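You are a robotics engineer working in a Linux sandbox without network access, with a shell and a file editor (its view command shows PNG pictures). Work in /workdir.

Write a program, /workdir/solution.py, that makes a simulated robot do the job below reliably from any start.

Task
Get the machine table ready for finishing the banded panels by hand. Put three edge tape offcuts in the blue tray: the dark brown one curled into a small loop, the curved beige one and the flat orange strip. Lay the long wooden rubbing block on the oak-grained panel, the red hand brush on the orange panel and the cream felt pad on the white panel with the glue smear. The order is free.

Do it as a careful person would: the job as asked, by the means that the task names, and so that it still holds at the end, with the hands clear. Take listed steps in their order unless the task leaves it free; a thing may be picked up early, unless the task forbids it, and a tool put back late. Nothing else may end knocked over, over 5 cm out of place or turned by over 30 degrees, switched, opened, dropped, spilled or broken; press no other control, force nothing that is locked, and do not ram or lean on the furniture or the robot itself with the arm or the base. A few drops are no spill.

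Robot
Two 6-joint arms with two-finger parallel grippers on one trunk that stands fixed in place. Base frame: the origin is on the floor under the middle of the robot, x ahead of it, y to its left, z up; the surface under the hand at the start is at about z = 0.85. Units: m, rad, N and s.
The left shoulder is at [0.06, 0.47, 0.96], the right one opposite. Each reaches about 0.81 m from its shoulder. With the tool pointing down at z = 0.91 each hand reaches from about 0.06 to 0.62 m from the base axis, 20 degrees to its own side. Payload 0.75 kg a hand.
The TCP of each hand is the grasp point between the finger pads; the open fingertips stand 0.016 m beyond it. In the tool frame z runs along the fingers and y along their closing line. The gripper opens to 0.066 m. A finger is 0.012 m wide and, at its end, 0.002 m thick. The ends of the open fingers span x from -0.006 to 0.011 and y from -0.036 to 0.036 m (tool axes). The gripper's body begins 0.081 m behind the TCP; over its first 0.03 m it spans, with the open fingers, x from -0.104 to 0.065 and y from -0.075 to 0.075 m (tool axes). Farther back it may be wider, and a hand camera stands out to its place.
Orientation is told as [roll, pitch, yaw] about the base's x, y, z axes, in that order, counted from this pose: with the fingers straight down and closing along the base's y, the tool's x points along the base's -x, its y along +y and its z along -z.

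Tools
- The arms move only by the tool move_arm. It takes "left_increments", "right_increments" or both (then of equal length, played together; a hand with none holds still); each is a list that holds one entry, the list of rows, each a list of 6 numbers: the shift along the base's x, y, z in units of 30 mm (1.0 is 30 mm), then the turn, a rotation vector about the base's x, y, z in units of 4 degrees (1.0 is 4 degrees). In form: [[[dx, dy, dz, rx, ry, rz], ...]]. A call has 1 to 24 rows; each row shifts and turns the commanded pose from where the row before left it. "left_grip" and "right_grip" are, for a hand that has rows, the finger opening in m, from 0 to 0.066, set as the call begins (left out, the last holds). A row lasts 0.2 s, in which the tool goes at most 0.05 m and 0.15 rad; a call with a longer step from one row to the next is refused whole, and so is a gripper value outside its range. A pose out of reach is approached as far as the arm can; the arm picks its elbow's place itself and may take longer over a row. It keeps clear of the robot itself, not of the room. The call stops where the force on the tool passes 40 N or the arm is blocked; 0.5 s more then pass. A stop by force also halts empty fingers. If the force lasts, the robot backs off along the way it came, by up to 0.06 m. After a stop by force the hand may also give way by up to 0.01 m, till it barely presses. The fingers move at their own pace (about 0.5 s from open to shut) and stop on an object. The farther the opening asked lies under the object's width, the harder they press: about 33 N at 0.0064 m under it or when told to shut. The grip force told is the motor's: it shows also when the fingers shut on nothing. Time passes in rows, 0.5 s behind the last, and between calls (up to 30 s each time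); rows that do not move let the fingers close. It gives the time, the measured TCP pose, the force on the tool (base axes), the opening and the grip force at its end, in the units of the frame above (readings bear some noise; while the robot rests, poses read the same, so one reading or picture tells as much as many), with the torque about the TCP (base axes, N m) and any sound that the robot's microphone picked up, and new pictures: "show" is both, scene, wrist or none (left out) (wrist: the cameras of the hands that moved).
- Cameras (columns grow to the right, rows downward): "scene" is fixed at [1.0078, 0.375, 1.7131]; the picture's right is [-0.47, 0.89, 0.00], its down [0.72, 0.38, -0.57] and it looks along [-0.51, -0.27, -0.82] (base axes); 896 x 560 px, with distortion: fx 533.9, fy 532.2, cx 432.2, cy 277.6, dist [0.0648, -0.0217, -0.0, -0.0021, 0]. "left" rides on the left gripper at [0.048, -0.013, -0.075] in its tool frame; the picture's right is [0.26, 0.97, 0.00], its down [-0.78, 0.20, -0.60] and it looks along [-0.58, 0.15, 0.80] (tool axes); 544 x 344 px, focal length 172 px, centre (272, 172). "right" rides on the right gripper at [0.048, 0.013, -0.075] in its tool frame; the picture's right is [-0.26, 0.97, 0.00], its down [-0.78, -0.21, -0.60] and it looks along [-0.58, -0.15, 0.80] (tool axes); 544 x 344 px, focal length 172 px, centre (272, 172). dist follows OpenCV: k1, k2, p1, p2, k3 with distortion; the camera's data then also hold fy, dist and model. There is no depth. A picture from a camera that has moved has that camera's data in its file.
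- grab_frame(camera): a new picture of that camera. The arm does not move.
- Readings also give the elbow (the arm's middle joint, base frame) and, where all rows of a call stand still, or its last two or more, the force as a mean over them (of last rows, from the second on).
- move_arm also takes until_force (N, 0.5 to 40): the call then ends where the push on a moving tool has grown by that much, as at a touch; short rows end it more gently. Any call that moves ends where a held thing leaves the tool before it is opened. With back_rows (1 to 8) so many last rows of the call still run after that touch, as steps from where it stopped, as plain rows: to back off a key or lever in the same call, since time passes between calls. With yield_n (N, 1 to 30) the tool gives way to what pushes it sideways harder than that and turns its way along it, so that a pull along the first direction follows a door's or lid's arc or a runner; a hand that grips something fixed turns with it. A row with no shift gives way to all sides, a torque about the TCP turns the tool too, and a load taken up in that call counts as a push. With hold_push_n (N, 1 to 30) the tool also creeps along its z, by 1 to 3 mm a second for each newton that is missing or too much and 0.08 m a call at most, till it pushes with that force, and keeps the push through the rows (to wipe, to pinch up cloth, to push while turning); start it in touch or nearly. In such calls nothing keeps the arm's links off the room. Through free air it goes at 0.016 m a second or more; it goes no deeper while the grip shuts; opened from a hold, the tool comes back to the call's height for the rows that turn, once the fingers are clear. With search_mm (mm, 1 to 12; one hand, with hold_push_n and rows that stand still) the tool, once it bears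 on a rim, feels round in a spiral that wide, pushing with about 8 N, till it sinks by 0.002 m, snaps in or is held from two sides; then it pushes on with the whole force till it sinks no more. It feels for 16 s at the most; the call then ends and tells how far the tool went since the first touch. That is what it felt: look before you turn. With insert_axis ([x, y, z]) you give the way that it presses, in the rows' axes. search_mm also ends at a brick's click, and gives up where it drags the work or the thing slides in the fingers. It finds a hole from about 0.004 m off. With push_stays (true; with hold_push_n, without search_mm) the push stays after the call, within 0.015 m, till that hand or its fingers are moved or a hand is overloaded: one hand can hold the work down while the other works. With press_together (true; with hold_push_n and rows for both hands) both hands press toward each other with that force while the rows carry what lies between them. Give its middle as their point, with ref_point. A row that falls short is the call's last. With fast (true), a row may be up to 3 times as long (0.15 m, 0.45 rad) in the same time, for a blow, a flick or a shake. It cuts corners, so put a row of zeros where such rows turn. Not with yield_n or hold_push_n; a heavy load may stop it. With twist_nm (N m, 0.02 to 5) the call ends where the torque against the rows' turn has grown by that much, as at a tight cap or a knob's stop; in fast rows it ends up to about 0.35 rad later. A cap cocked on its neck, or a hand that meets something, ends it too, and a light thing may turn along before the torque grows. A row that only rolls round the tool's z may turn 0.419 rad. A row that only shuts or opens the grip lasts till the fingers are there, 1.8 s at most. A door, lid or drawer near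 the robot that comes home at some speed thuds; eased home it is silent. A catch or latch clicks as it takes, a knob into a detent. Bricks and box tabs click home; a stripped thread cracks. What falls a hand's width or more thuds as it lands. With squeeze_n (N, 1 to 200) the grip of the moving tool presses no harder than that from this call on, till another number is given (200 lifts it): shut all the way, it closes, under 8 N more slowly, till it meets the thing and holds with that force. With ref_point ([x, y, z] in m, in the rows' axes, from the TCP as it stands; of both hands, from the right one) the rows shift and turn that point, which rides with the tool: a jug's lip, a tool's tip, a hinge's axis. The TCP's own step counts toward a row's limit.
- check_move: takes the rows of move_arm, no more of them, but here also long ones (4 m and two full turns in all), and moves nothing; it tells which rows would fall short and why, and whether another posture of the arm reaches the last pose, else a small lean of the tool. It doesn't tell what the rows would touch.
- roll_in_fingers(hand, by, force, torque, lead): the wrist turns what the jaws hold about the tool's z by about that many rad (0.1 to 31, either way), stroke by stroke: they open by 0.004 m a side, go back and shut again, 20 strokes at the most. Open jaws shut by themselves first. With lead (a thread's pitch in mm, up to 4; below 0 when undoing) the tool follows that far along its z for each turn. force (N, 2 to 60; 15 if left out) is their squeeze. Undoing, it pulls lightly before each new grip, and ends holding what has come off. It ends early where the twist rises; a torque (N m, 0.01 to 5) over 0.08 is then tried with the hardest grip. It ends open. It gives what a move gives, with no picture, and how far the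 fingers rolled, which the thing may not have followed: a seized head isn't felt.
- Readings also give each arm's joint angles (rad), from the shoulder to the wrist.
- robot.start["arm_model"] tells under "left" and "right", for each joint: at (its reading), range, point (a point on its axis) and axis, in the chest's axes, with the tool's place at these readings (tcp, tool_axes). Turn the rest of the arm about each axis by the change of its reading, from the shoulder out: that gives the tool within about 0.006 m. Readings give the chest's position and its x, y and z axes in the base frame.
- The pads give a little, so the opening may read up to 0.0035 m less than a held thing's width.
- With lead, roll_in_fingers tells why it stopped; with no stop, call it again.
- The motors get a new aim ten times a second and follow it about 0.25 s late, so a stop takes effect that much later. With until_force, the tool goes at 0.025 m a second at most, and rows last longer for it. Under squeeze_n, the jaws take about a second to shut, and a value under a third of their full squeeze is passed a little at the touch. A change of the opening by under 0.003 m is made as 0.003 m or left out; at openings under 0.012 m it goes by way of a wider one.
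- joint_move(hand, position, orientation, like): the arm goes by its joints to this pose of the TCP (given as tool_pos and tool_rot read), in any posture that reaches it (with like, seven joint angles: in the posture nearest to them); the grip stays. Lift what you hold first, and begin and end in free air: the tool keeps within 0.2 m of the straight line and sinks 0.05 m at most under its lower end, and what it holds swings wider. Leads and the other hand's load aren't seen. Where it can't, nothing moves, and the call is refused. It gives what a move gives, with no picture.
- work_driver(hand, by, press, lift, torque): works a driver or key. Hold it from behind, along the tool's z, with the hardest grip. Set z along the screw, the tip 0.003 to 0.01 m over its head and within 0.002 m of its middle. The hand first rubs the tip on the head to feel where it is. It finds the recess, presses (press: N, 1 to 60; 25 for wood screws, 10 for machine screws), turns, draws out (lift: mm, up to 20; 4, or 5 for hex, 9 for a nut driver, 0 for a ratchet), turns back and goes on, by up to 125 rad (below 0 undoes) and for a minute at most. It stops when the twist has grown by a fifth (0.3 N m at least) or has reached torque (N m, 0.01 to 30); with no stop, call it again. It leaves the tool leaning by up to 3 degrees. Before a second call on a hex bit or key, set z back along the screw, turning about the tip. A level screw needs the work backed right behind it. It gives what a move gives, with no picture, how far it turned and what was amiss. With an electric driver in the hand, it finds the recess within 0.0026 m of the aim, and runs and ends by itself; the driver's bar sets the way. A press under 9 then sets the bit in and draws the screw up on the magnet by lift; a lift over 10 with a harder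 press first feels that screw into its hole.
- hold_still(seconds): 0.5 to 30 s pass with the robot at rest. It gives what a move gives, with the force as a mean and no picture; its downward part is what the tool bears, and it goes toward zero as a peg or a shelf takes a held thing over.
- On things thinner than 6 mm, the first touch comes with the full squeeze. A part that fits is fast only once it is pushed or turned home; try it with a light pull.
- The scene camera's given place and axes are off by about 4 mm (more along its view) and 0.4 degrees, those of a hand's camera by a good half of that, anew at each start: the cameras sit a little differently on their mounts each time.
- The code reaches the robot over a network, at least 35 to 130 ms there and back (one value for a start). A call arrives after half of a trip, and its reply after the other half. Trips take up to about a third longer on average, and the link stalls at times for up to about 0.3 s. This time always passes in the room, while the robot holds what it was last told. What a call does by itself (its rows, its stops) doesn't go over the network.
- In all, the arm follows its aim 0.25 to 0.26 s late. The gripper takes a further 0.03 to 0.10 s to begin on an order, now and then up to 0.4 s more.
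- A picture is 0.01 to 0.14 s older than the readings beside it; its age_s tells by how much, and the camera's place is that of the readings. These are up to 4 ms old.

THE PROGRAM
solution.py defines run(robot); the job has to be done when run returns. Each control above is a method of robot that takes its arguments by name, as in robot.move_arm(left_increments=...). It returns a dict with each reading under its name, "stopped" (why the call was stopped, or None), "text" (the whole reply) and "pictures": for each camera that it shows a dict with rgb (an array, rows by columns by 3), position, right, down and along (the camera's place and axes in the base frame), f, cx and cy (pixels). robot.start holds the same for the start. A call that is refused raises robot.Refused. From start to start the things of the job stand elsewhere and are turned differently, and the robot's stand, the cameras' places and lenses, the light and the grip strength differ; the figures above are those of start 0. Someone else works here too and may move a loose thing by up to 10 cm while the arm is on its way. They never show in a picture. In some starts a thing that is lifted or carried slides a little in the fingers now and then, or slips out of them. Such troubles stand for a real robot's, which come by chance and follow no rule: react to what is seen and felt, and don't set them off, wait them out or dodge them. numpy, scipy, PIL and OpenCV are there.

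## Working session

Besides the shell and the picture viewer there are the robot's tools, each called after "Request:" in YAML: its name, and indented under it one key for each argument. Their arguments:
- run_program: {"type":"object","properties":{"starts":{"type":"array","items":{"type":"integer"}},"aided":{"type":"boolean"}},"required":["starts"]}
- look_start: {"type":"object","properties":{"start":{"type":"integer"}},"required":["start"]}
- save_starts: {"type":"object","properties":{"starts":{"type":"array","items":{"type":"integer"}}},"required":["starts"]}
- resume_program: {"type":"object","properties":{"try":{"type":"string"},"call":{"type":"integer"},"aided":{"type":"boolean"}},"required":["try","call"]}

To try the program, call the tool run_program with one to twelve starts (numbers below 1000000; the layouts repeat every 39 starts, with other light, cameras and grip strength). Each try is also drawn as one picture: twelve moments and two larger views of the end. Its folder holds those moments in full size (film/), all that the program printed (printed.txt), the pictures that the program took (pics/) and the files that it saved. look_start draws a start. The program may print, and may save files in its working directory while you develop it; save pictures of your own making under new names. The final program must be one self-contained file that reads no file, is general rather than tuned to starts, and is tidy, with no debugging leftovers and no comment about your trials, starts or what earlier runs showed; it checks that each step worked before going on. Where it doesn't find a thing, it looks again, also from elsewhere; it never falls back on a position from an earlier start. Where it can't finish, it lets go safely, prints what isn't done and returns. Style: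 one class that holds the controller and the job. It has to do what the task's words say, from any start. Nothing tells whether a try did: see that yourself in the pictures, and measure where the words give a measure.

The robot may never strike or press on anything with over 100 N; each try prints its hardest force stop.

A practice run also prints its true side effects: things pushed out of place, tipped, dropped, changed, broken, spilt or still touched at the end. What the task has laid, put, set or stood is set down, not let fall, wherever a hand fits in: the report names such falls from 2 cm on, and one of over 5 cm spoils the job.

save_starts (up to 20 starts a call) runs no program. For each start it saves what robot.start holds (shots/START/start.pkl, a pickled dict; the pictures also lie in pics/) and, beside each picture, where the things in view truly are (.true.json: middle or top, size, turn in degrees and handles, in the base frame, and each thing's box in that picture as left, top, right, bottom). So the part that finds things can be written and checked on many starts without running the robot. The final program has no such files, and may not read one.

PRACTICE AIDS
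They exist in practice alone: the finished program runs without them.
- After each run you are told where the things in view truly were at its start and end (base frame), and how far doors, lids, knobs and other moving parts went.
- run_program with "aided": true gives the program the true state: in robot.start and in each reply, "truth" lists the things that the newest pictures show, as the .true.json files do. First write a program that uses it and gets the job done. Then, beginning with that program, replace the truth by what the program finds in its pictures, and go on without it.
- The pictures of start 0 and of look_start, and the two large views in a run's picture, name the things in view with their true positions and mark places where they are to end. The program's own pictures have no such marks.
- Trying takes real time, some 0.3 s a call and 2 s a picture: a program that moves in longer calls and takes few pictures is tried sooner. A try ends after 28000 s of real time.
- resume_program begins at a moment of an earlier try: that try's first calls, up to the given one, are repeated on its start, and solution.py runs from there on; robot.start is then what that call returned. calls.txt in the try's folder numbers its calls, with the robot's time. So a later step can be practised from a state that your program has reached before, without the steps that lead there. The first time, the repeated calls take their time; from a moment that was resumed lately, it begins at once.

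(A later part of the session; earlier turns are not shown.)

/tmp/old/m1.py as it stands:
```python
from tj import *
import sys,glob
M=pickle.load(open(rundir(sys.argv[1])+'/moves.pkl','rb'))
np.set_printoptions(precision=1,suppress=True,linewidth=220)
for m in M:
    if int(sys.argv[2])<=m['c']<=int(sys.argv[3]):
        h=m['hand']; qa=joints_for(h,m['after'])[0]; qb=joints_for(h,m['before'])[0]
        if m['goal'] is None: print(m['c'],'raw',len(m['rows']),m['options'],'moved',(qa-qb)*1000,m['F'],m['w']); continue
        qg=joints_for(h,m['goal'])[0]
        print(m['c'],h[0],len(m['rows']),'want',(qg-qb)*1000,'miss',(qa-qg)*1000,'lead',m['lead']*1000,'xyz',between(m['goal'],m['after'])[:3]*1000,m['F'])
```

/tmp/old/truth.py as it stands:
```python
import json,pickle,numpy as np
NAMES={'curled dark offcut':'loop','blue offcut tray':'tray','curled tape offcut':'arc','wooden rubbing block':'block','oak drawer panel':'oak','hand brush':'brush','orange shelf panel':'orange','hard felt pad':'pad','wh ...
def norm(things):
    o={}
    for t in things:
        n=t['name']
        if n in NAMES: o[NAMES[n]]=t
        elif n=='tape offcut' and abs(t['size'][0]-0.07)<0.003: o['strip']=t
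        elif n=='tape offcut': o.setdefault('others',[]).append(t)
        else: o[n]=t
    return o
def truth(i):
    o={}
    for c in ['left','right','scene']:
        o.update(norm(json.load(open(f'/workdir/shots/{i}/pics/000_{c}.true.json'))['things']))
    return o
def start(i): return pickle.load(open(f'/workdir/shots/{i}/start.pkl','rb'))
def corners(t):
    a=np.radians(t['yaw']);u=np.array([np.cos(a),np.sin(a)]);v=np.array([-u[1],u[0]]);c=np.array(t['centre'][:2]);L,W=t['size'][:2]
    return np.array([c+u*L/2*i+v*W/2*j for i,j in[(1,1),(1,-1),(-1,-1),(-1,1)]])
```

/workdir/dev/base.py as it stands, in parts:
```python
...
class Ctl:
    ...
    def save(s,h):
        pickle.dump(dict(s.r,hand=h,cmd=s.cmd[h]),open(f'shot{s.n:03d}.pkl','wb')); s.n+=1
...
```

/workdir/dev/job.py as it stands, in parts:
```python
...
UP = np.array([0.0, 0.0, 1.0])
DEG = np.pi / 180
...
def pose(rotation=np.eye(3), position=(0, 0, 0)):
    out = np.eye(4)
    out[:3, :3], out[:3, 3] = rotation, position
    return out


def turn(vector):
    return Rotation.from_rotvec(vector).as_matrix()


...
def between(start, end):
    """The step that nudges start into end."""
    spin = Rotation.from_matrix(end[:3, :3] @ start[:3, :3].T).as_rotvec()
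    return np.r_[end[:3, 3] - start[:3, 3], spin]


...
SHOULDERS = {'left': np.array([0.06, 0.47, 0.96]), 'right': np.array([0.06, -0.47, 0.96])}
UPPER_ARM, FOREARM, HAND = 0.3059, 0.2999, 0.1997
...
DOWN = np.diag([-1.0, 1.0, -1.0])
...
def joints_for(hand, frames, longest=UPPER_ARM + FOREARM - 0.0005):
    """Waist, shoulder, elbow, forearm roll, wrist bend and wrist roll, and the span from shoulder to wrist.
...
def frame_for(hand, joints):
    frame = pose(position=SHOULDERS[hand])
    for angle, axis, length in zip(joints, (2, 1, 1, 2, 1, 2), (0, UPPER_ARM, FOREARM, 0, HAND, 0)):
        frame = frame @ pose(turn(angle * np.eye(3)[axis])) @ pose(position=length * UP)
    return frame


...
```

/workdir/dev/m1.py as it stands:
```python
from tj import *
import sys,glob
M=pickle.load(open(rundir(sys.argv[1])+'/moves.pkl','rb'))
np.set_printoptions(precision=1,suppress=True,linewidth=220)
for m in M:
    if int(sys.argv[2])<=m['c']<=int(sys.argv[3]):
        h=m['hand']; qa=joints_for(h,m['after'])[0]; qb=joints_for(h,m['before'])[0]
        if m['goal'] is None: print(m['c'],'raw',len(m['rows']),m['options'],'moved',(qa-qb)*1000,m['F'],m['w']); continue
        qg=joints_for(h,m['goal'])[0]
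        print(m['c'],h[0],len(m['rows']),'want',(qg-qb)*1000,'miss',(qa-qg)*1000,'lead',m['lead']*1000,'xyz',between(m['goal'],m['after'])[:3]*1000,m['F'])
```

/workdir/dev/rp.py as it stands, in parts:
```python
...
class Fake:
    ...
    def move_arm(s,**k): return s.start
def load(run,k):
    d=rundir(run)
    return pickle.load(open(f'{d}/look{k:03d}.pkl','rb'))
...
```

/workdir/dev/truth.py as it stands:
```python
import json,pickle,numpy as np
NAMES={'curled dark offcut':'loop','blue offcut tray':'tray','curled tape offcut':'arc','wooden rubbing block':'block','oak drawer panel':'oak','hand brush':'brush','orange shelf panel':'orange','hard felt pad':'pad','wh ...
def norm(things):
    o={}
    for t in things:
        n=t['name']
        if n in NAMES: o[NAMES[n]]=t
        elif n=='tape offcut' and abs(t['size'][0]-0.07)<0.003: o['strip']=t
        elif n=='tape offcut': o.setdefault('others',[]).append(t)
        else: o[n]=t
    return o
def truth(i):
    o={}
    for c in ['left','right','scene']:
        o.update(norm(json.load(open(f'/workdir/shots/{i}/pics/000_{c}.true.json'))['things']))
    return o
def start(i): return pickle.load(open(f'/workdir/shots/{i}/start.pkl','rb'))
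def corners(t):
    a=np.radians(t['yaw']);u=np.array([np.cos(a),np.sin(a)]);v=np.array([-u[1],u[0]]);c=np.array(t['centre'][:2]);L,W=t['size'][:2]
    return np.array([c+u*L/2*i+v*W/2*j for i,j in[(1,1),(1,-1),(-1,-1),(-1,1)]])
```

View /workdir/runs/022_start119/film.png

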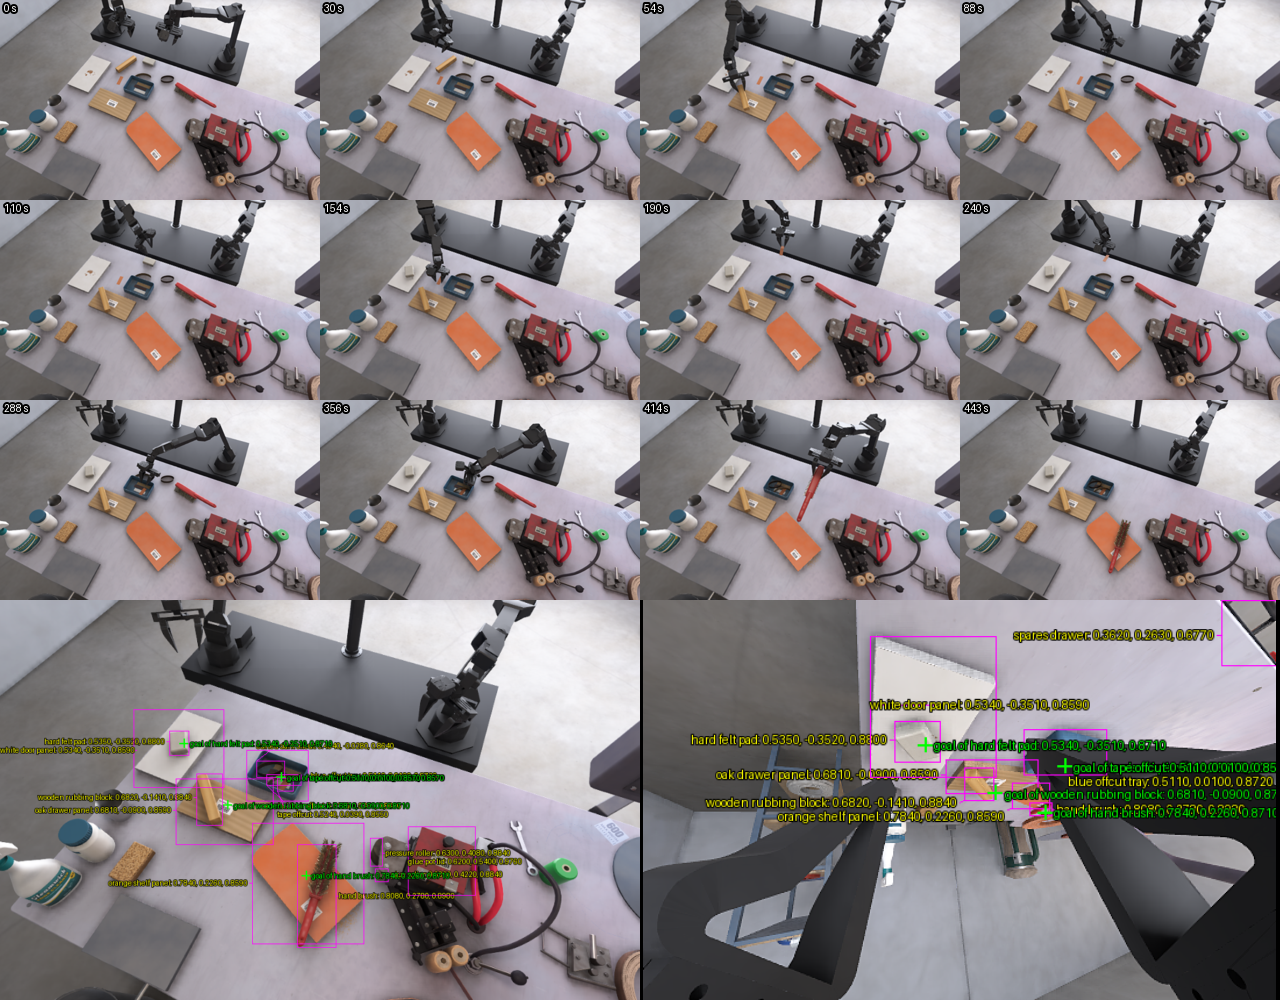

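```bash
cd /workdir/dev; export OMP_NUM_THREADS=1 OPENBLAS_NUM_THREADS=1; python m1.py 22:119 257 273; python - <<'E'
from PIL import Image
d='/workdir/runs/022_start119/'
ims=[Image.open(d+f'fit0{k}.jpg') for k in (77,78,79,80)]
W=Image.new('RGB',(1088,688))
for i,im in enumerate(ims): W.paste(im,((i%2)*544,(i//2)*344))
W.save('/workdir/view/a.png')
E
cat rp.py; python - <<'E'
from rp import *
import truth
for k in (77,78,79,80):
    h,s,rep=load('22:119',k); T=truth.norm(rep['truth']); print(k,T.get('brush'),T.get('orange'))
E
```

```text
258 l 29 want [  458.1   262.6 -1172.3  -689.6  -581.   2178.4] miss [   9.6 -228.5  404.7  -30.5 -127.6  -25.4] lead [ 3.  14.  -7.  -2.5 -4.   2. ] xyz [-66.1  26.1  -2.1] [-6.3, 2.5, -0.8]
259 l 6 want [  -9.6  228.5 -404.7   30.5  127.6   25.4] miss [  -3.3 -273.3  559.4   16.5 -247.1  -17. ] lead [-3.  14.   7.   2.5 -4.   2. ] xyz [-67.   24.8 -22.6] [8.2, -2.1, 1.9]
260 raw 1 {'show': 'wrist'} moved [ 0.   0.2 -1.  -0.1  0.8  0.1] [7.9, -3.1, 1.7] 0.0355
261 l 15 want [   3.1  325.3  -21.2   39.2 -339.8  -66.9] miss [  4.5 -76.  106.3  10.7 -54.3 -17.4] lead [ 3.  14.  -7.   2.5 -4.  -2. ] xyz [-8.5  6.6 14.5] [-23.3, 9.8, -1.6]
262 l 2 want [  -4.5   76.  -106.3  -10.7   54.3   17.4] miss [ -2.1 -11.2  22.3  -6.8 -16.2   3.2] lead [-3.  14.  -7.  -2.5  4.   2. ] xyz [-2.3 -1.9  0.3] [-28.7, 12.3, -4.5]
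263 l 1 want [  2.1  11.2 -22.3   6.8  16.2  -3.2] miss [  1.3  -5.5  13.1   5.1 -10.9  -2.4] lead [ 3.  14.  -7.   2.5  4.  -2. ] xyz [-0.2  1.4 -0.2] [-27.3, 12.1, -4.3]
264 raw 1 {'show': 'wrist'} moved [-0.4  2.1 -4.2  4.   4.4 -2.1] [-27.5, 11.2, -4.1] 0.0355
265 l 3 want [ -3.4  46.7 -37.8 -13.1  88.5 -62.9] miss [ -3.5 -29.1  51.1  11.4 -24.5 -14.2] lead [-3.  14.   7.  -2.5  4.  -2. ] xyz [-4.8  0.2  1.9] [-8.5, 4.0, 0.8]
266 l 1 want [  3.5  29.1 -51.1 -11.4  24.5  14.2] miss [  2.1 -23.4  39.2   0.  -17.6  -0.7] lead [ 3.  14.  -7.  -2.5  4.   2. ] xyz [-3.   2.4  1.9] [-28.2, 10.7, -2.8]
267 l 1 want [ -2.1  23.4 -39.2  -0.   17.6   0.7] miss [ -3.2 -24.6  46.2  12.4 -27.1 -16.8] lead [-3.  14.   3.3  2.5 -4.  -2. ] xyz [-3.7 -0.   1.2] [6.7, -1.8, 4.4]
268 l 1 want [  3.2  24.6 -46.2 -12.4  27.1  16.8] miss [  2.5 -18.4  29.7  -1.9 -13.2   2.9] lead [ 3.  14.  -7.  -2.5  4.   2. ] xyz [-2.1  2.2  1.9] [-27.8, 9.9, -2.5]
269 raw 3 {} moved [ 3.3 -2.5  5.5  2.8 -5.8 -2.2] [-0.7, 0.7, 3.0] 0.0478
270 l 10 want [   0.    71.2 -543.3  -44.3  469.3   68.3] miss [  -0.2 -262.2  535.    13.2 -240.6  -22.7] lead [  3.  -14.    7.   -2.5   4.    2. ] xyz [-32.5  12.2 -16.1] [4.4, -1.4, -6.1]
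271 l 4 want [   0.2  262.2 -535.   -13.2  240.6   22.7] miss [  -0.1 -278.2  523.3   13.1 -242.3  -31.4] lead [  3.  -14.    7.    2.5  -4.   -2. ] xyz [-32.1  12.1   0. ] [3.8, -1.5, -6.9]
272 raw 1 {'show': 'wrist'} moved [-0.7 -2.1  2.1  3.8 -2.6 -2.9] [13.2, -4.1, -1.9] 0.0475
273 l 22 want [  227.7 -1287.5  1333.9  -308.    350.    715.2] miss [ 26.  -22.2 -74.6 -37.8  63.8  10. ] lead [  3.  -14.    7.   -2.5   4.    2. ] xyz [-2.6 -1.  30.3] [9.2, -3.0, 4.4]
"""offline replay of saved looks"""
from tj import *
import glob
class Fake:
    class Refused(Exception): pass
    def __init__(s,rep): s.start=rep
    def move_arm(s,**k): return s.start
def load(run,k):
    d=rundir(run)
    return pickle.load(open(f'{d}/look{k:03d}.pkl','rb'))
def looks(run): return sorted(int(p[-7:-4]) for p in glob.glob(rundir(run)+'/look*.pkl'))
def job_at(run,k):
    h,s,rep=load(run,k)
    j=Job(Fake(rep)); s=dict(s); th=s.pop('things'); held=s.pop('held')
    for a,v in s.items():
        if hasattr(j,a) and (getattr(j,a) is None or type(getattr(j,a))==type(v)): setattr(j,a,v)
    j.things={n:body(n,SHAPES[n][i],p) for n,(i,p) in th.items()}
    if held: j.held=SimpleNamespace(hand=held[0],thing=j.things[held[1]],grip=held[2]); j.held.thing.pose=j.tool(h)@held[2]
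    return j,h,rep
def replay(run,k):
    j,h,rep=job_at(run,k); v=j.look(h); return j,h,v,rep
def summary(j): return ' '.join(f'{t.name[:3]}:{t.match:.2f}/{t.share:.1f}' for t in j.things.values() if t.share>.12).replace('0.','.')
77 {'name': 'hand brush', 'centre': [0.44, 0.362, 0.92], 'size': [0.284, 0.036, 0.078], 'yaw': -106.0, 'tilt': 1, 'foot_top_z': [0.88, 0.959], 'handles': [[0.462, 0.444, 0.944]]} {'name': 'orange shelf panel', 'centre': [0.784, 0.226, 0.859], 'size': [0.3, 0.17, 0.018], 'yaw': 65.0, 'tilt': 0, 'foot_top_z': [0.85, 0.868]}
78 {'name': 'hand brush', 'centre': [0.751, 0.218, 1.104], 'size': [0.284, 0.036, 0.078], 'yaw': 162.0, 'tilt': 2, 'foot_top_z': [1.064, 1.144], 'handles': [[0.832, 0.192, 1.129]]} {'name': 'orange shelf panel', 'centre': [0.784, 0.226, 0.859], 'size': [0.3, 0.17, 0.018], 'yaw': 65.0, 'tilt': 0, 'foot_top_z': [0.85, 0.868]}
79 {'name': 'hand brush', 'centre': [0.819, 0.198, 0.945], 'size': [0.284, 0.036, 0.078], 'yaw': 163.0, 'tilt': 3, 'foot_top_z': [0.9, 0.99], 'handles': [[0.9, 0.174, 0.973]]} {'name': 'orange shelf panel', 'centre': [0.784, 0.226, 0.859], 'size': [0.3, 0.17, 0.018], 'yaw': 65.0, 'tilt': 0, 'foot_top_z': [0.85, 0.868]}
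80 {'name': 'hand brush', 'centre': [0.808, 0.278, 0.898], 'size': [0.284, 0.036, 0.078], 'yaw': -174.0, 'tilt': 175, 'foot_top_z': [0.847, 0.948], 'handles': [[0.894, 0.286, 0.88]]} {'name': 'orange shelf panel', 'centre': [0.784, 0.226, 0.859], 'size': [0.3, 0.17, 0.018], 'yaw': 65.0, 'tilt': 0, 'foot_top_z': [0.85, 0.868]}
```

View /workdir/view/a.png

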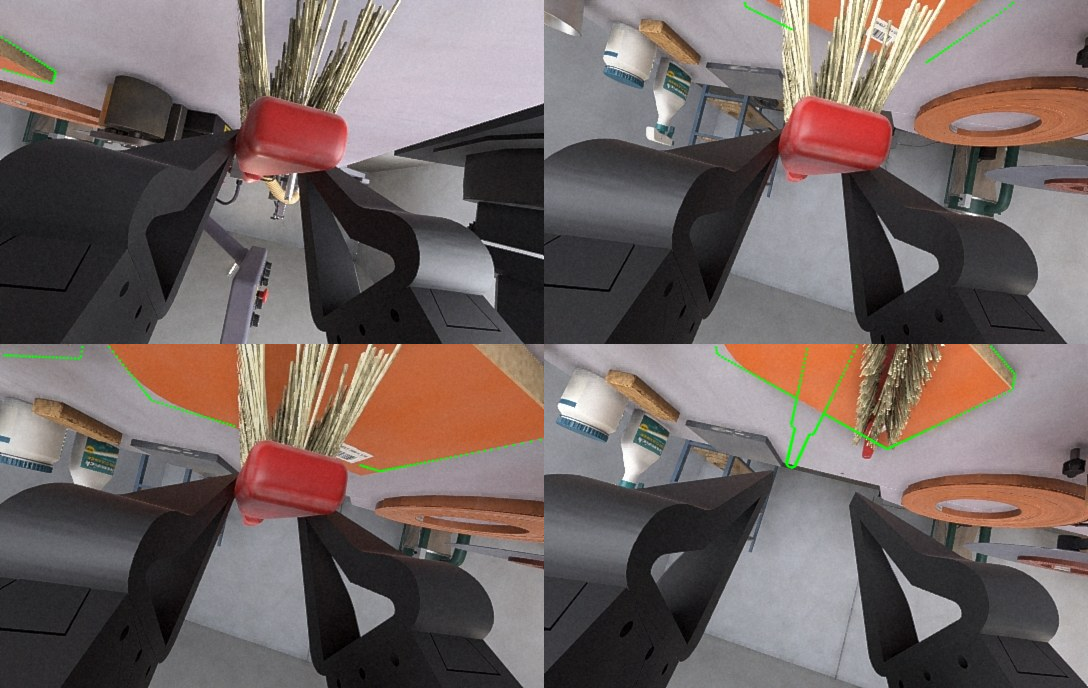

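```bash
cd /workdir/dev; python - <<'E'
import pickle
M=pickle.load(open('../runs/022_start119/moves.pkl','rb'))
for m in M:
    if 266<=m['c']<=272: print(m['c'],m['t'],m['options'],len(m['rows']))
E
sed -n 266,272p ../runs/022_start119/calls.txt
cat > /workdir/solution.py <<'E'
import pickle, sys, numpy as np
sys.path.insert(0,'/workdir/dev')
import truth
U=np.repeat([0.03,4*np.pi/180],3)
def run(robot):
    M={m['c']:m for m in pickle.load(open('/workdir/runs/022_start119/moves.pkl','rb'))}
    def tell(tag,r):
        b=truth.norm(r.get('truth') or []).get('brush')
        print(tag,r['left_tool_pos'],r['left_tool_rot'],r['left_width'],r['left_contact_force'],b and (b['centre'],b['yaw'],b['tilt'],b['foot_top_z']))
    r=robot.move_arm(left_increments=[[[0]*6]],show='both'); tell('before',r)
    r=robot.move_arm(left_increments=[[[0]*6]*3],left_grip=0.0475,show='both'); tell('opened',r)
    rows=M[270]['rows']/U
    print(np.round(M[270]['rows']*1000))
    r=robot.move_arm(left_increments=[rows[:1].tolist()],show='both'); tell('up1',r)
    r=robot.move_arm(left_increments=[rows[1:3].tolist()],show='both'); tell('up3',r)
    r=robot.move_arm(left_increments=[rows[3:].tolist()],show='both'); tell('up',r)
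E
```

```text
266 426.1 {} 1
267 426.9 {} 1
268 427.6 {} 1
269 428.8 {} 3
270 431.4 {} 10
271 432.7 {} 4
272 433.4 {'show': 'wrist'} 1
266 426.1 s move_arm
267 426.9 s move_arm
268 427.6 s move_arm
269 428.8 s move_arm
270 431.4 s move_arm
271 432.7 s move_arm
272 433.4 s move_arm
```

Request:
resume_program:
  try: "022_start119"
  call: 268
  aided: true

```text
start 119: the program ran to its end; ended at 434 s after 5 calls; force stops 0; side effects: none; picture: runs/023_start119/film.png
truly, at the start (base frame, m): curled dark offcut middle [0.362, 0.15, 0.859], turned 120.0 degrees; blue offcut tray middle [0.511, 0.01, 0.872], turned 90.0 degrees; curled tape offcut middle [0.408, -0.011, 0.861], turned 102.0 degrees; wooden rubbing block middle [0.363, -0.165, 0.866], turned -21.0 degrees; oak drawer panel middle [0.681, -0.09, 0.859], turned 90.0 degrees; hand brush middle [0.437, 0.361, 0.889], turned -105.0 degrees; orange shelf panel middle [0.784, 0.226, 0.859], turned 65.0 degrees; hard felt pad middle [0.272, -0.029, 0.862], turned 89.0 degrees; white door panel middle [0.534, -0.351, 0.859], turned 180.0 degrees; tape offcut middle [0.499, -0.143, 0.85], turned -173.0 degrees; tape offcut middle [0.472, 0.023, 0.854], turned 90.0 degrees; tape offcut middle [0.497, 0.011, 0.854], turned 90.0 degrees; tape offcut middle [0.524, 0.019, 0.854], turned 90.0 degrees; tool drawer middle [0.362, -0.197, 0.677], slid to 0.0 (shut 0.0, open 0.34); part label middle [0.681, -0.09, 0.868], turned 90.0 degrees
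truly, at the end (base frame, m): curled dark offcut middle [0.494, -0.028, 0.864], turned 126.0 degrees; blue offcut tray middle [0.511, 0.01, 0.872], turned 90.0 degrees; curled tape offcut middle [0.519, 0.035, 0.866], turned 111.0 degrees; wooden rubbing block middle [0.682, -0.141, 0.884], turned 46.0 degrees; oak drawer panel middle [0.681, -0.09, 0.859], turned 90.0 degrees; hand brush middle [0.81, 0.227, 0.886], turned 177.0 degrees; orange shelf panel middle [0.784, 0.226, 0.859], turned 65.0 degrees; hard felt pad middle [0.535, -0.352, 0.88], turned 37.0 degrees; white door panel middle [0.534, -0.351, 0.859], turned 180.0 degrees; tape offcut middle [0.524, 0.039, 0.855], turned 171.0 degrees; pressure roller middle [0.63, 0.408, 0.884], turned to 0.0 degrees (shut 0.0, open 360.0); glue roller middle [0.686, 0.422, 0.884], turned to 0.0 degrees (shut 0.0, open 360.0); shelf label middle [0.854, 0.282, 0.868], turned 65.0 degrees; glue pot lid middle [0.62, 0.54, 0.976], turned to -0.0 degrees (shut 0.0, open 105.0); tape offcut middle [0.524, 0.019, 0.854], turned 90.0 degrees; tape offcut middle [0.497, 0.011, 0.854], turned 90.0 degrees
truly, parts that move: tool drawer slides from 0 (shut) to 340 (open) mm: 0 at the start, 0 to 0 on the way, 0 at the end; glue pot lid turns from 0 (shut) to 105 (open) degrees: -0 at the start, -0 to -0 on the way, -0 at the end; pressure roller turns from 0 (shut) to 360 (open) degrees: 0 at the start, 0 to 0 on the way, 0 at the end; spares drawer slides from 0 (shut) to 340 (open) mm: 0 at the start, 0 to 0 on the way, 0 at the end; glue roller turns from 0 (shut) to 360 (open) degrees: 0 at the start, 0 to 0 on the way, 0 at the end
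before [0.7247, 0.225, 0.9241] [-0.011, -0.787, -0.244] 0.0355 [-25.5, 9.1, -1.9] ([0.81, 0.203, 0.908], 166.0, 6, [0.86, 0.955])
opened [0.7253, 0.2268, 0.9238] [-0.012, -0.791, -0.243] 0.0475 [3.3, -1.6, 3.5] ([0.81, 0.227, 0.886], 177.0, 90, [0.868, 0.904])
[[ -4.   2.  26.  -5. -13.  -0.]
 [ -3.   1.  12.  -0.   0.  -0.]
 [ -3.   1.  12.  -0.   0.  -0.]
 [ -3.   1.  12.  -0.   0.  -0.]
 [ -3.   1.  12.  -0.   0.  -0.]
 [ -4.   1.  12.  -0.   0.  -0.]
 [ -4.   1.  12.  -0.   0.  -0.]
 [ -4.   2.  12.  -0.   0.  -0.]
 [ -4.   2.  12.  -0.   0.  -0.]
 [ -5.   2.  12.  -0.   0.  -0.]]
up1 [0.7214, 0.2284, 0.92] [-0.006, -0.761, -0.248] 0.0475 [29.6, -11.5, -0.9] ([0.81, 0.227, 0.886], 177.0, 90, [0.868, 0.904])
up3 [0.7176, 0.2302, 0.9455] [-0.005, -0.772, -0.246] 0.0475 [26.5, -10.1, -1.0] ([0.81, 0.227, 0.886], 177.0, 90, [0.868, 0.904])
up [0.6925, 0.2394, 1.0271] [-0.005, -0.759, -0.248] 0.0475 [1.1, -0.8, -9.2] ([0.81, 0.227, 0.886], 177.0, 90, [0.868, 0.904])
```

```bash
cd /workdir/runs/023_start119; ls pics film; python - <<'E'
from PIL import Image
import glob
f=sorted(glob.glob('pics/*left.png'))[-5:-3]; s=sorted(glob.glob('pics/*scene.png'))[-5:-3]
W=Image.new('RGB',(1088,344+450))
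for i,p in enumerate(f): W.paste(Image.open(p),(i*544,0))
for i,p in enumerate(s): W.paste(Image.open(p).crop((400,220,640,420)).resize((540,450),Image.LANCZOS),(i*544,344))
W.save('/workdir/view/a.png')
E
```

```text
film:
00_0s.png
01_30s.png
02_54s.png
03_81s.png
04_116s.png
05_154s.png
06_186s.png
07_233s.png
08_296s.png
09_370s.png
10_430s.png
11_434s.png

pics:
307_left.json
307_left.png
307_scene.json
307_scene.png
308_left.json
308_left.png
308_scene.json
308_scene.png
309_left.json
309_left.png
309_scene.json
309_scene.png
310_left.json
310_left.png
310_scene.json
310_scene.png
311_left.json
311_left.png
311_scene.json
311_scene.png
```

View /workdir/view/a.png

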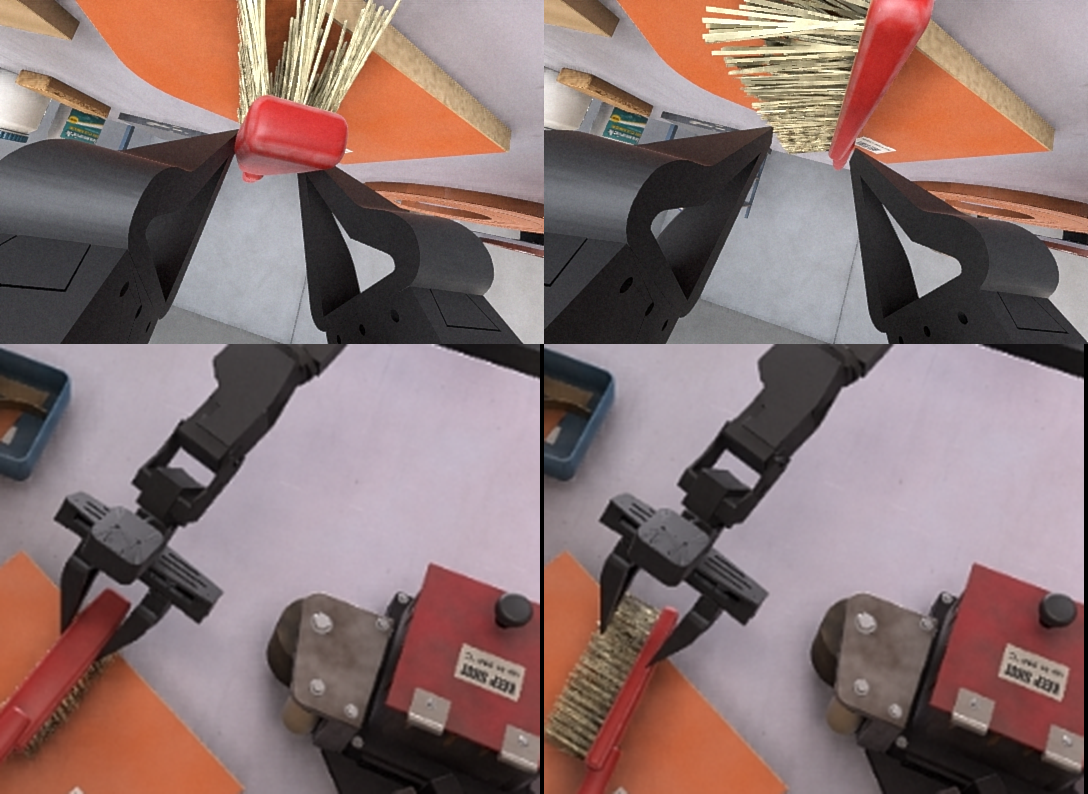

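```bash
cd /workdir/dev; cat tj.py; cat > x1.py <<'E'
"""collect (reading, seen error) pairs"""
from rp import *
import re,sys,os
out={}
for d in sorted(glob.glob('/workdir/runs/02[12]_*')+glob.glob('/workdir/runs/019_*')):
    rows=[]
    for ln in open(d+'/log.txt'):
        m=re.match(r'\s+#(\d+) c\d+ ([lr]) t\d+ z\S+ err\[(.*?)\]\[(.*?)\] d(\S+)(.*)',ln)
        if not m: continue
        k=int(m[1]); p=f'{d}/look{k:03d}.pkl'
        if not os.path.exists(p): continue
        h,s,rep=pickle.load(open(p,'rb'))
        e=np.r_[np.array(m[3].split(),float)/1000,np.array(m[4].split(),float)*DEG]
        R=Rotation.from_euler('xyz',rep[h+'_tool_rot']).as_matrix()@DOWN
        ev=sum(float('0'+a if a[0]=='.' else a)>.8 and float('0'+b if b[0]=='.' else b)>.25 for a,b in re.findall(r':([\d.]+)/([\d.]+)',m[6]))
        rows.append(dict(k=k,h=h,read=pose(R,rep[h+'_tool_pos']),e=e,ev=ev,d=float(m[5]),held=s['held'] and s['held'][1],F=rep[h+'_contact_force'],q=rep[h+'_joint angles']))
    out[d[-12:]]=rows
pickle.dump(out,open('errs.pkl','wb')); print({k:len(v) for k,v in out.items()})
E
export OMP_NUM_THREADS=1 OPENBLAS_NUM_THREADS=1; time python x1.py
```

```text
from job import *
import truth as _t, pickle
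from PIL import Image
np.set_printoptions(precision=4,suppress=True,linewidth=200)
REN=dict(orange='orange panel',oak='oak panel',white='white panel',arc='curve')
def things_from(T,shift=0.0005,spin=.005):
    out={}
    for n,t in T.items():
        n=REN.get(n,n)
        if n not in SHAPES: continue
        p=flat(*t['centre'][:2],np.radians(t['yaw']),t['foot_top_z'][0])
        if n=='curve': p=p@flat(-.0047,.017,.215,0)@flat(0,-.0122,0,0)
        out[n]=body(n,SHAPES[n][0],p); out[n].play=level_play(shift,spin)
    return out
def true_things(i,**k): return things_from(_t.truth(i),**k)
start=_t.start
def err(a,b):
    e=between(a.pose,b.pose); P=a.shape.period; return np.hypot(*e[:2])*1000,abs((e[5]+P/2)%P-P/2)/DEG
def draw(view,things,blockers=(),scale=1,extra=()):
    im=cv2.resize(np.clip(view.rgb,0,255).astype(np.uint8),None,fx=scale,fy=scale,interpolation=cv2.INTER_CUBIC)
    for t in things:
        rim=contour(view,t,list(things)+list(blockers),0.004)
        for u in project(view,rim.points): cv2.circle(im,tuple(np.round((u+.5)*scale*8-4).astype(int)),5,(0,255,0),-1,cv2.LINE_AA,3)
    for P in extra:
        for u in project(view,np.atleast_2d(P)): cv2.circle(im,tuple(np.round((u+.5)*scale*8-4).astype(int)),10,(255,0,255),-1,cv2.LINE_AA,3)
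    return Image.fromarray(im)
import glob
def rundir(run):
    a,_,b=str(run).partition(':'); return glob.glob(f'/workdir/runs/{int(a):03d}_start{b or "*"}')[0]
{'/019_start53': 47, '/019_start56': 67, '/019_start57': 50, '/019_start58': 49, '/019_start59': 46, '/019_start60': 53, '/019_start61': 59, '/019_start62': 50, '/019_start63': 90, '/019_start80': 50, '/019_start81': 47, '/019_start87': 49, '021_start103': 51, '021_start105': 47, '021_start106': 52, '021_start109': 47, '021_start110': 49, '021_start111': 49, '021_start112': 51, '021_start115': 53, '021_start116': 48, '/021_start78': 47, '/021_start79': 48, '/021_start82': 52, '022_start119': 68, '022_start120': 128, '022_start122': 77, '022_start123': 73, '022_start124': 163, '022_start125': 80, '022_start127': 84, '022_start128': 88, '022_start130': 46, '022_start132': 54}
real	0m3.747s
user	0m0.828s
sys	0m0.485s
```

```bash
cd /workdir/dev; cat > x2.py <<'E'
from tj import *
E=pickle.load(open('errs.pkl','rb'))
def jac(h,q):
    f=frame_for(h,q); return np.array([between(f,frame_for(h,q+1e-5*a)) for a in np.eye(6)]).T/1e-5
def grav(h,q):
    # torque per joint from point masses at mid upper arm, mid forearm, hand
    def z(q):
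        fr=pose(position=SHOULDERS[h]); s=0
        for a,ax,L,m in zip(q,(2,1,1,2,1,2),(0,UPPER_ARM,FOREARM,0,HAND,0),(0,.8,.7,0,.9,0)):
            fr=fr@pose(turn(a*np.eye(3)[ax])); s+=m*(fr@np.r_[0,0,L*.55,1])[2]; fr=fr@pose(position=L*UP)
        return s*9.81
    return -np.array([(z(q+1e-5*a)-z(q))/1e-5 for a in np.eye(6)])
S=[]
for run,rows in E.items():
    for h in ('left','right'):
        R=[r for r in rows if r['h']==h and r['ev']>=2 and r['d']>0]
        for r in R:
            r['j']=joints_for(h,r['read'])[0]; r['J']=jac(h,r['j']); r['g']=grav(h,r['j'])
        S.append((run,h,R))
pickle.dump(S,open('errs2.pkl','wb'))
def stat(name,res):
    res=np.array(res); p=np.linalg.norm(res[:,:3],axis=1)*1000; a=np.linalg.norm(res[:,3:],axis=1)/DEG
    print(f'{name:30s} n{len(p)} pos mean {p.mean():.1f} p90 {np.percentile(p,90):.1f} max {p.max():.1f} | rot mean {a.mean():.1f} p90 {np.percentile(a,90):.1f} max {a.max():.1f}', np.round(res.std(axis=0)*np.r_[[1000]*3,[1/DEG]*3],1))
r0=[];r1=[];rz=[]
W=np.r_[[1/.002]*3,[1/.01]*3]
for run,h,R in S:
    for a,b in zip(R,R[1:]):
        if abs(a['j']-b['j']).max()<.5: continue
        r0.append(b['e']-a['e']); rz.append(b['e'])
        A=a['J']*W[:,None]; dq=np.linalg.solve(A.T@A+np.eye(6)/.04**2,A.T@(a['e']*W))
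        r1.append(b['e']-(a['e']+(b['J']-a['J'])@dq))
stat('zero',rz);stat('const',r0);stat('joint',r1)
# static fit
DQ=[];res=[]
for run,h,R in S:
    if len(R)<10: continue
    A=np.vstack([np.c_[r['J'],np.eye(6)[:,:3],np.vstack([r['read'][:3,:3],np.zeros((3,3))])]*W[:,None] for r in R]); y=np.concatenate([r['e']*W for r in R])
    P=np.r_[[.04]*6,[.004]*3,[.002]*3]
    x=np.linalg.solve(A.T@A+np.diag(1/P**2),A.T@y); DQ.append(x); res+=list(((y-A@x).reshape(-1,6))/W)
stat('static resid',res); DQ=np.array(DQ); print(np.round(DQ.mean(0)*1000,1),np.round(DQ.std(0)*1000,1))
E
export OMP_NUM_THREADS=1 OPENBLAS_NUM_THREADS=1; time python x2.py
```

```text
zero                           n667 pos mean 5.9 p90 10.3 max 31.8 | rot mean 3.8 p90 5.7 max 10.6 [3.4 4.7 3.5 2.5 2.  2.6]
const                          n667 pos mean 6.0 p90 11.1 max 21.8 | rot mean 2.0 p90 3.9 max 6.4 [3.9 4.6 3.6 1.5 1.5 1.1]
joint                          n667 pos mean 7.1 p90 13.7 max 45.1 | rot mean 0.9 p90 1.8 max 5.3 [4.8 4.8 5.2 0.7 0.7 0.6]
static resid                   n1557 pos mean 2.3 p90 4.2 max 14.2 | rot mean 0.5 p90 0.9 max 4.3 [1.9 1.7 1.3 0.4 0.4 0.3]
[ 0.9  0.3 -0.1  5.7 -7.6  0.1 -1.8 -0.6  0.8  0.3 -0.   0.6] [13.7  4.7  6.3 44.7 27.3 35.4  4.9  4.7  2.   0.8  0.8  1.3]
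real	0m3.516s
user	0m3.485s
sys	0m0.024s
```

```bash
cd /workdir/dev; cat > x3.py <<'E'
from tj import *
S=pickle.load(open('errs2.pkl','rb'))
def stat(name,res):
    res=np.array(res); p=np.linalg.norm(res[:,:3],axis=1)*1000; a=np.linalg.norm(res[:,3:],axis=1)/DEG
    print(f'{name:34s} n{len(p)} pos {p.mean():.2f} p90 {np.percentile(p,90):.1f} max {p.max():.1f} | rot {a.mean():.2f} p90 {np.percentile(a,90):.1f} max {a.max():.1f}', np.round(res.std(axis=0)*np.r_[[1000]*3,[1/DEG]*3],1))
    return p.mean()/4+a.mean()
W=np.r_[[1/.002]*3,[1/.01]*3]
P0=np.r_[.014,.005,.006,.045,.027,.035,.005,.005,.002]
def H(r): return np.c_[r['J'],np.eye(6)[:,:3]]
# global gravity coefficients after removing per-run statics
AA=[];yy=[]
for run,h,R in S:
    if len(R)<10: continue
    A=np.vstack([H(r)*W[:,None] for r in R]); y=np.concatenate([r['e']*W for r in R])
    G=np.vstack([(r['J']*r['g'])[:,1:5]*W[:,None] for r in R])
    M=np.eye(len(y))-A@np.linalg.solve(A.T@A+np.diag(1/P0**2),A.T)
    AA.append(M@G); yy.append(M@y)
AA=np.vstack(AA); yy=np.concatenate(yy); k=np.linalg.lstsq(AA,yy,rcond=None)[0]
print('grav',k,yy.std(),(yy-AA@k).std(), 'typical torque',np.mean([r['g'] for s in S for r in s[2]],0))
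def kf(Q,N,P0=P0,G=np.zeros(6),tag='',show=True):
    far=[];near=[];post=[]
    for run,h,R in S:
        x=np.zeros(9);P=np.diag(P0**2);last=None
        for r in R:
            Hh=H(r); g=r['J']@(G*r['g']); y=r['e']-g
            if last is not None:
                d=np.linalg.norm(r['j']-last); P=P+np.diag(Q**2)*min(d+.05,1)
                (far if abs(r['j']-last).max()>.5 else near).append(y-Hh@x)
            K=P@Hh.T@np.linalg.inv(Hh@P@Hh.T+np.diag(N**2)); x=x+K@(y-Hh@x); P=P-K@Hh@P; last=r['j']; post.append(y-Hh@x)
    if show: stat(tag+' far',far); stat('   near',near); stat('   post',post)
N=np.r_[[.0005]*3,[.002]*3]
for qj,qs in ((.002,.002),(.004,.002),(.004,.004),(.002,.004),(.008,.004)):
    kf(np.r_[qj/2,qj/2,qj/2,qj,qj,qj,qs,qs,qs],N,tag=f'kf {qj} {qs}')
kf(np.r_[.002,.002,.002,.004,.004,.004,.004,.004,.004],N,G=np.r_[0,k,0],tag='grav')
stat('const near',[b['e']-a['e'] for run,h,R in S for a,b in zip(R,R[1:]) if abs(a['j']-b['j']).max()<=.5])
E
export OMP_NUM_THREADS=1 OPENBLAS_NUM_THREADS=1; time python x3.py
```

```text
grav [-0.     -0.001  -0.0013 -0.0035] 0.7666218239466804 0.7638310418979756 typical torque [0.     5.9236 3.8497 0.034  0.2074 0.    ]
kf 0.002 0.002 far                 n667 pos 4.06 p90 7.8 max 18.6 | rot 0.69 p90 1.3 max 4.7 [3.3 3.2 2.1 0.5 0.5 0.5]
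   near                            n881 pos 1.58 p90 3.1 max 11.2 | rot 0.41 p90 0.8 max 3.6 [1.4 1.1 1.  0.3 0.3 0.3]
   post                            n1616 pos 0.25 p90 0.5 max 3.8 | rot 0.22 p90 0.4 max 2.0 [0.3 0.2 0.2 0.2 0.2 0.1]
kf 0.004 0.002 far                 n667 pos 4.03 p90 7.7 max 18.6 | rot 0.73 p90 1.3 max 4.8 [3.2 3.1 2.1 0.5 0.5 0.5]
   near                            n881 pos 1.58 p90 3.1 max 11.2 | rot 0.41 p90 0.8 max 3.9 [1.4 1.1 1.  0.3 0.3 0.3]
   post                            n1616 pos 0.25 p90 0.5 max 3.7 | rot 0.13 p90 0.3 max 1.5 [0.2 0.2 0.2 0.1 0.1 0.1]
kf 0.004 0.004 far                 n667 pos 4.22 p90 8.1 max 18.6 | rot 0.72 p90 1.3 max 4.8 [3.4 3.2 2.1 0.5 0.5 0.5]
   near                            n881 pos 1.58 p90 3.1 max 11.2 | rot 0.41 p90 0.8 max 4.0 [1.4 1.1 1.  0.3 0.3 0.3]
   post                            n1616 pos 0.10 p90 0.2 max 2.0 | rot 0.12 p90 0.2 max 1.4 [0.1 0.1 0.1 0.1 0.1 0.1]
kf 0.002 0.004 far                 n667 pos 4.29 p90 8.1 max 18.6 | rot 0.69 p90 1.3 max 4.7 [3.5 3.3 2.1 0.5 0.5 0.5]
   near                            n881 pos 1.58 p90 3.1 max 11.2 | rot 0.41 p90 0.8 max 3.7 [1.4 1.1 1.  0.3 0.3 0.3]
   post                            n1616 pos 0.09 p90 0.2 max 2.0 | rot 0.21 p90 0.4 max 2.0 [0.1 0.1 0.1 0.2 0.2 0.1]
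kf 0.008 0.004 far                 n667 pos 4.11 p90 7.7 max 18.6 | rot 0.74 p90 1.3 max 4.9 [3.3 3.1 2.1 0.5 0.5 0.5]
   near                            n881 pos 1.57 p90 3.1 max 11.2 | rot 0.42 p90 0.9 max 4.0 [1.4 1.1 1.  0.4 0.3 0.3]
   post                            n1616 pos 0.10 p90 0.2 max 1.9 | rot 0.06 p90 0.1 max 0.7 [0.1 0.1 0.1 0.1 0.1 0. ]
grav far                           n667 pos 4.18 p90 8.0 max 18.7 | rot 0.71 p90 1.3 max 4.7 [3.4 3.2 2.1 0.5 0.5 0.5]
   near                            n881 pos 1.58 p90 3.1 max 11.2 | rot 0.41 p90 0.9 max 4.0 [1.4 1.1 1.  0.3 0.3 0.3]
   post                            n1616 pos 0.10 p90 0.2 max 2.0 | rot 0.12 p90 0.2 max 1.4 [0.1 0.1 0.1 0.1 0.1 0.1]
const near                         n881 pos 1.81 p90 3.6 max 11.3 | rot 0.59 p90 1.2 max 4.0 [1.4 1.4 1.2 0.4 0.5 0.5]
real	0m0.602s
user	0m0.573s
sys	0m0.024s
```

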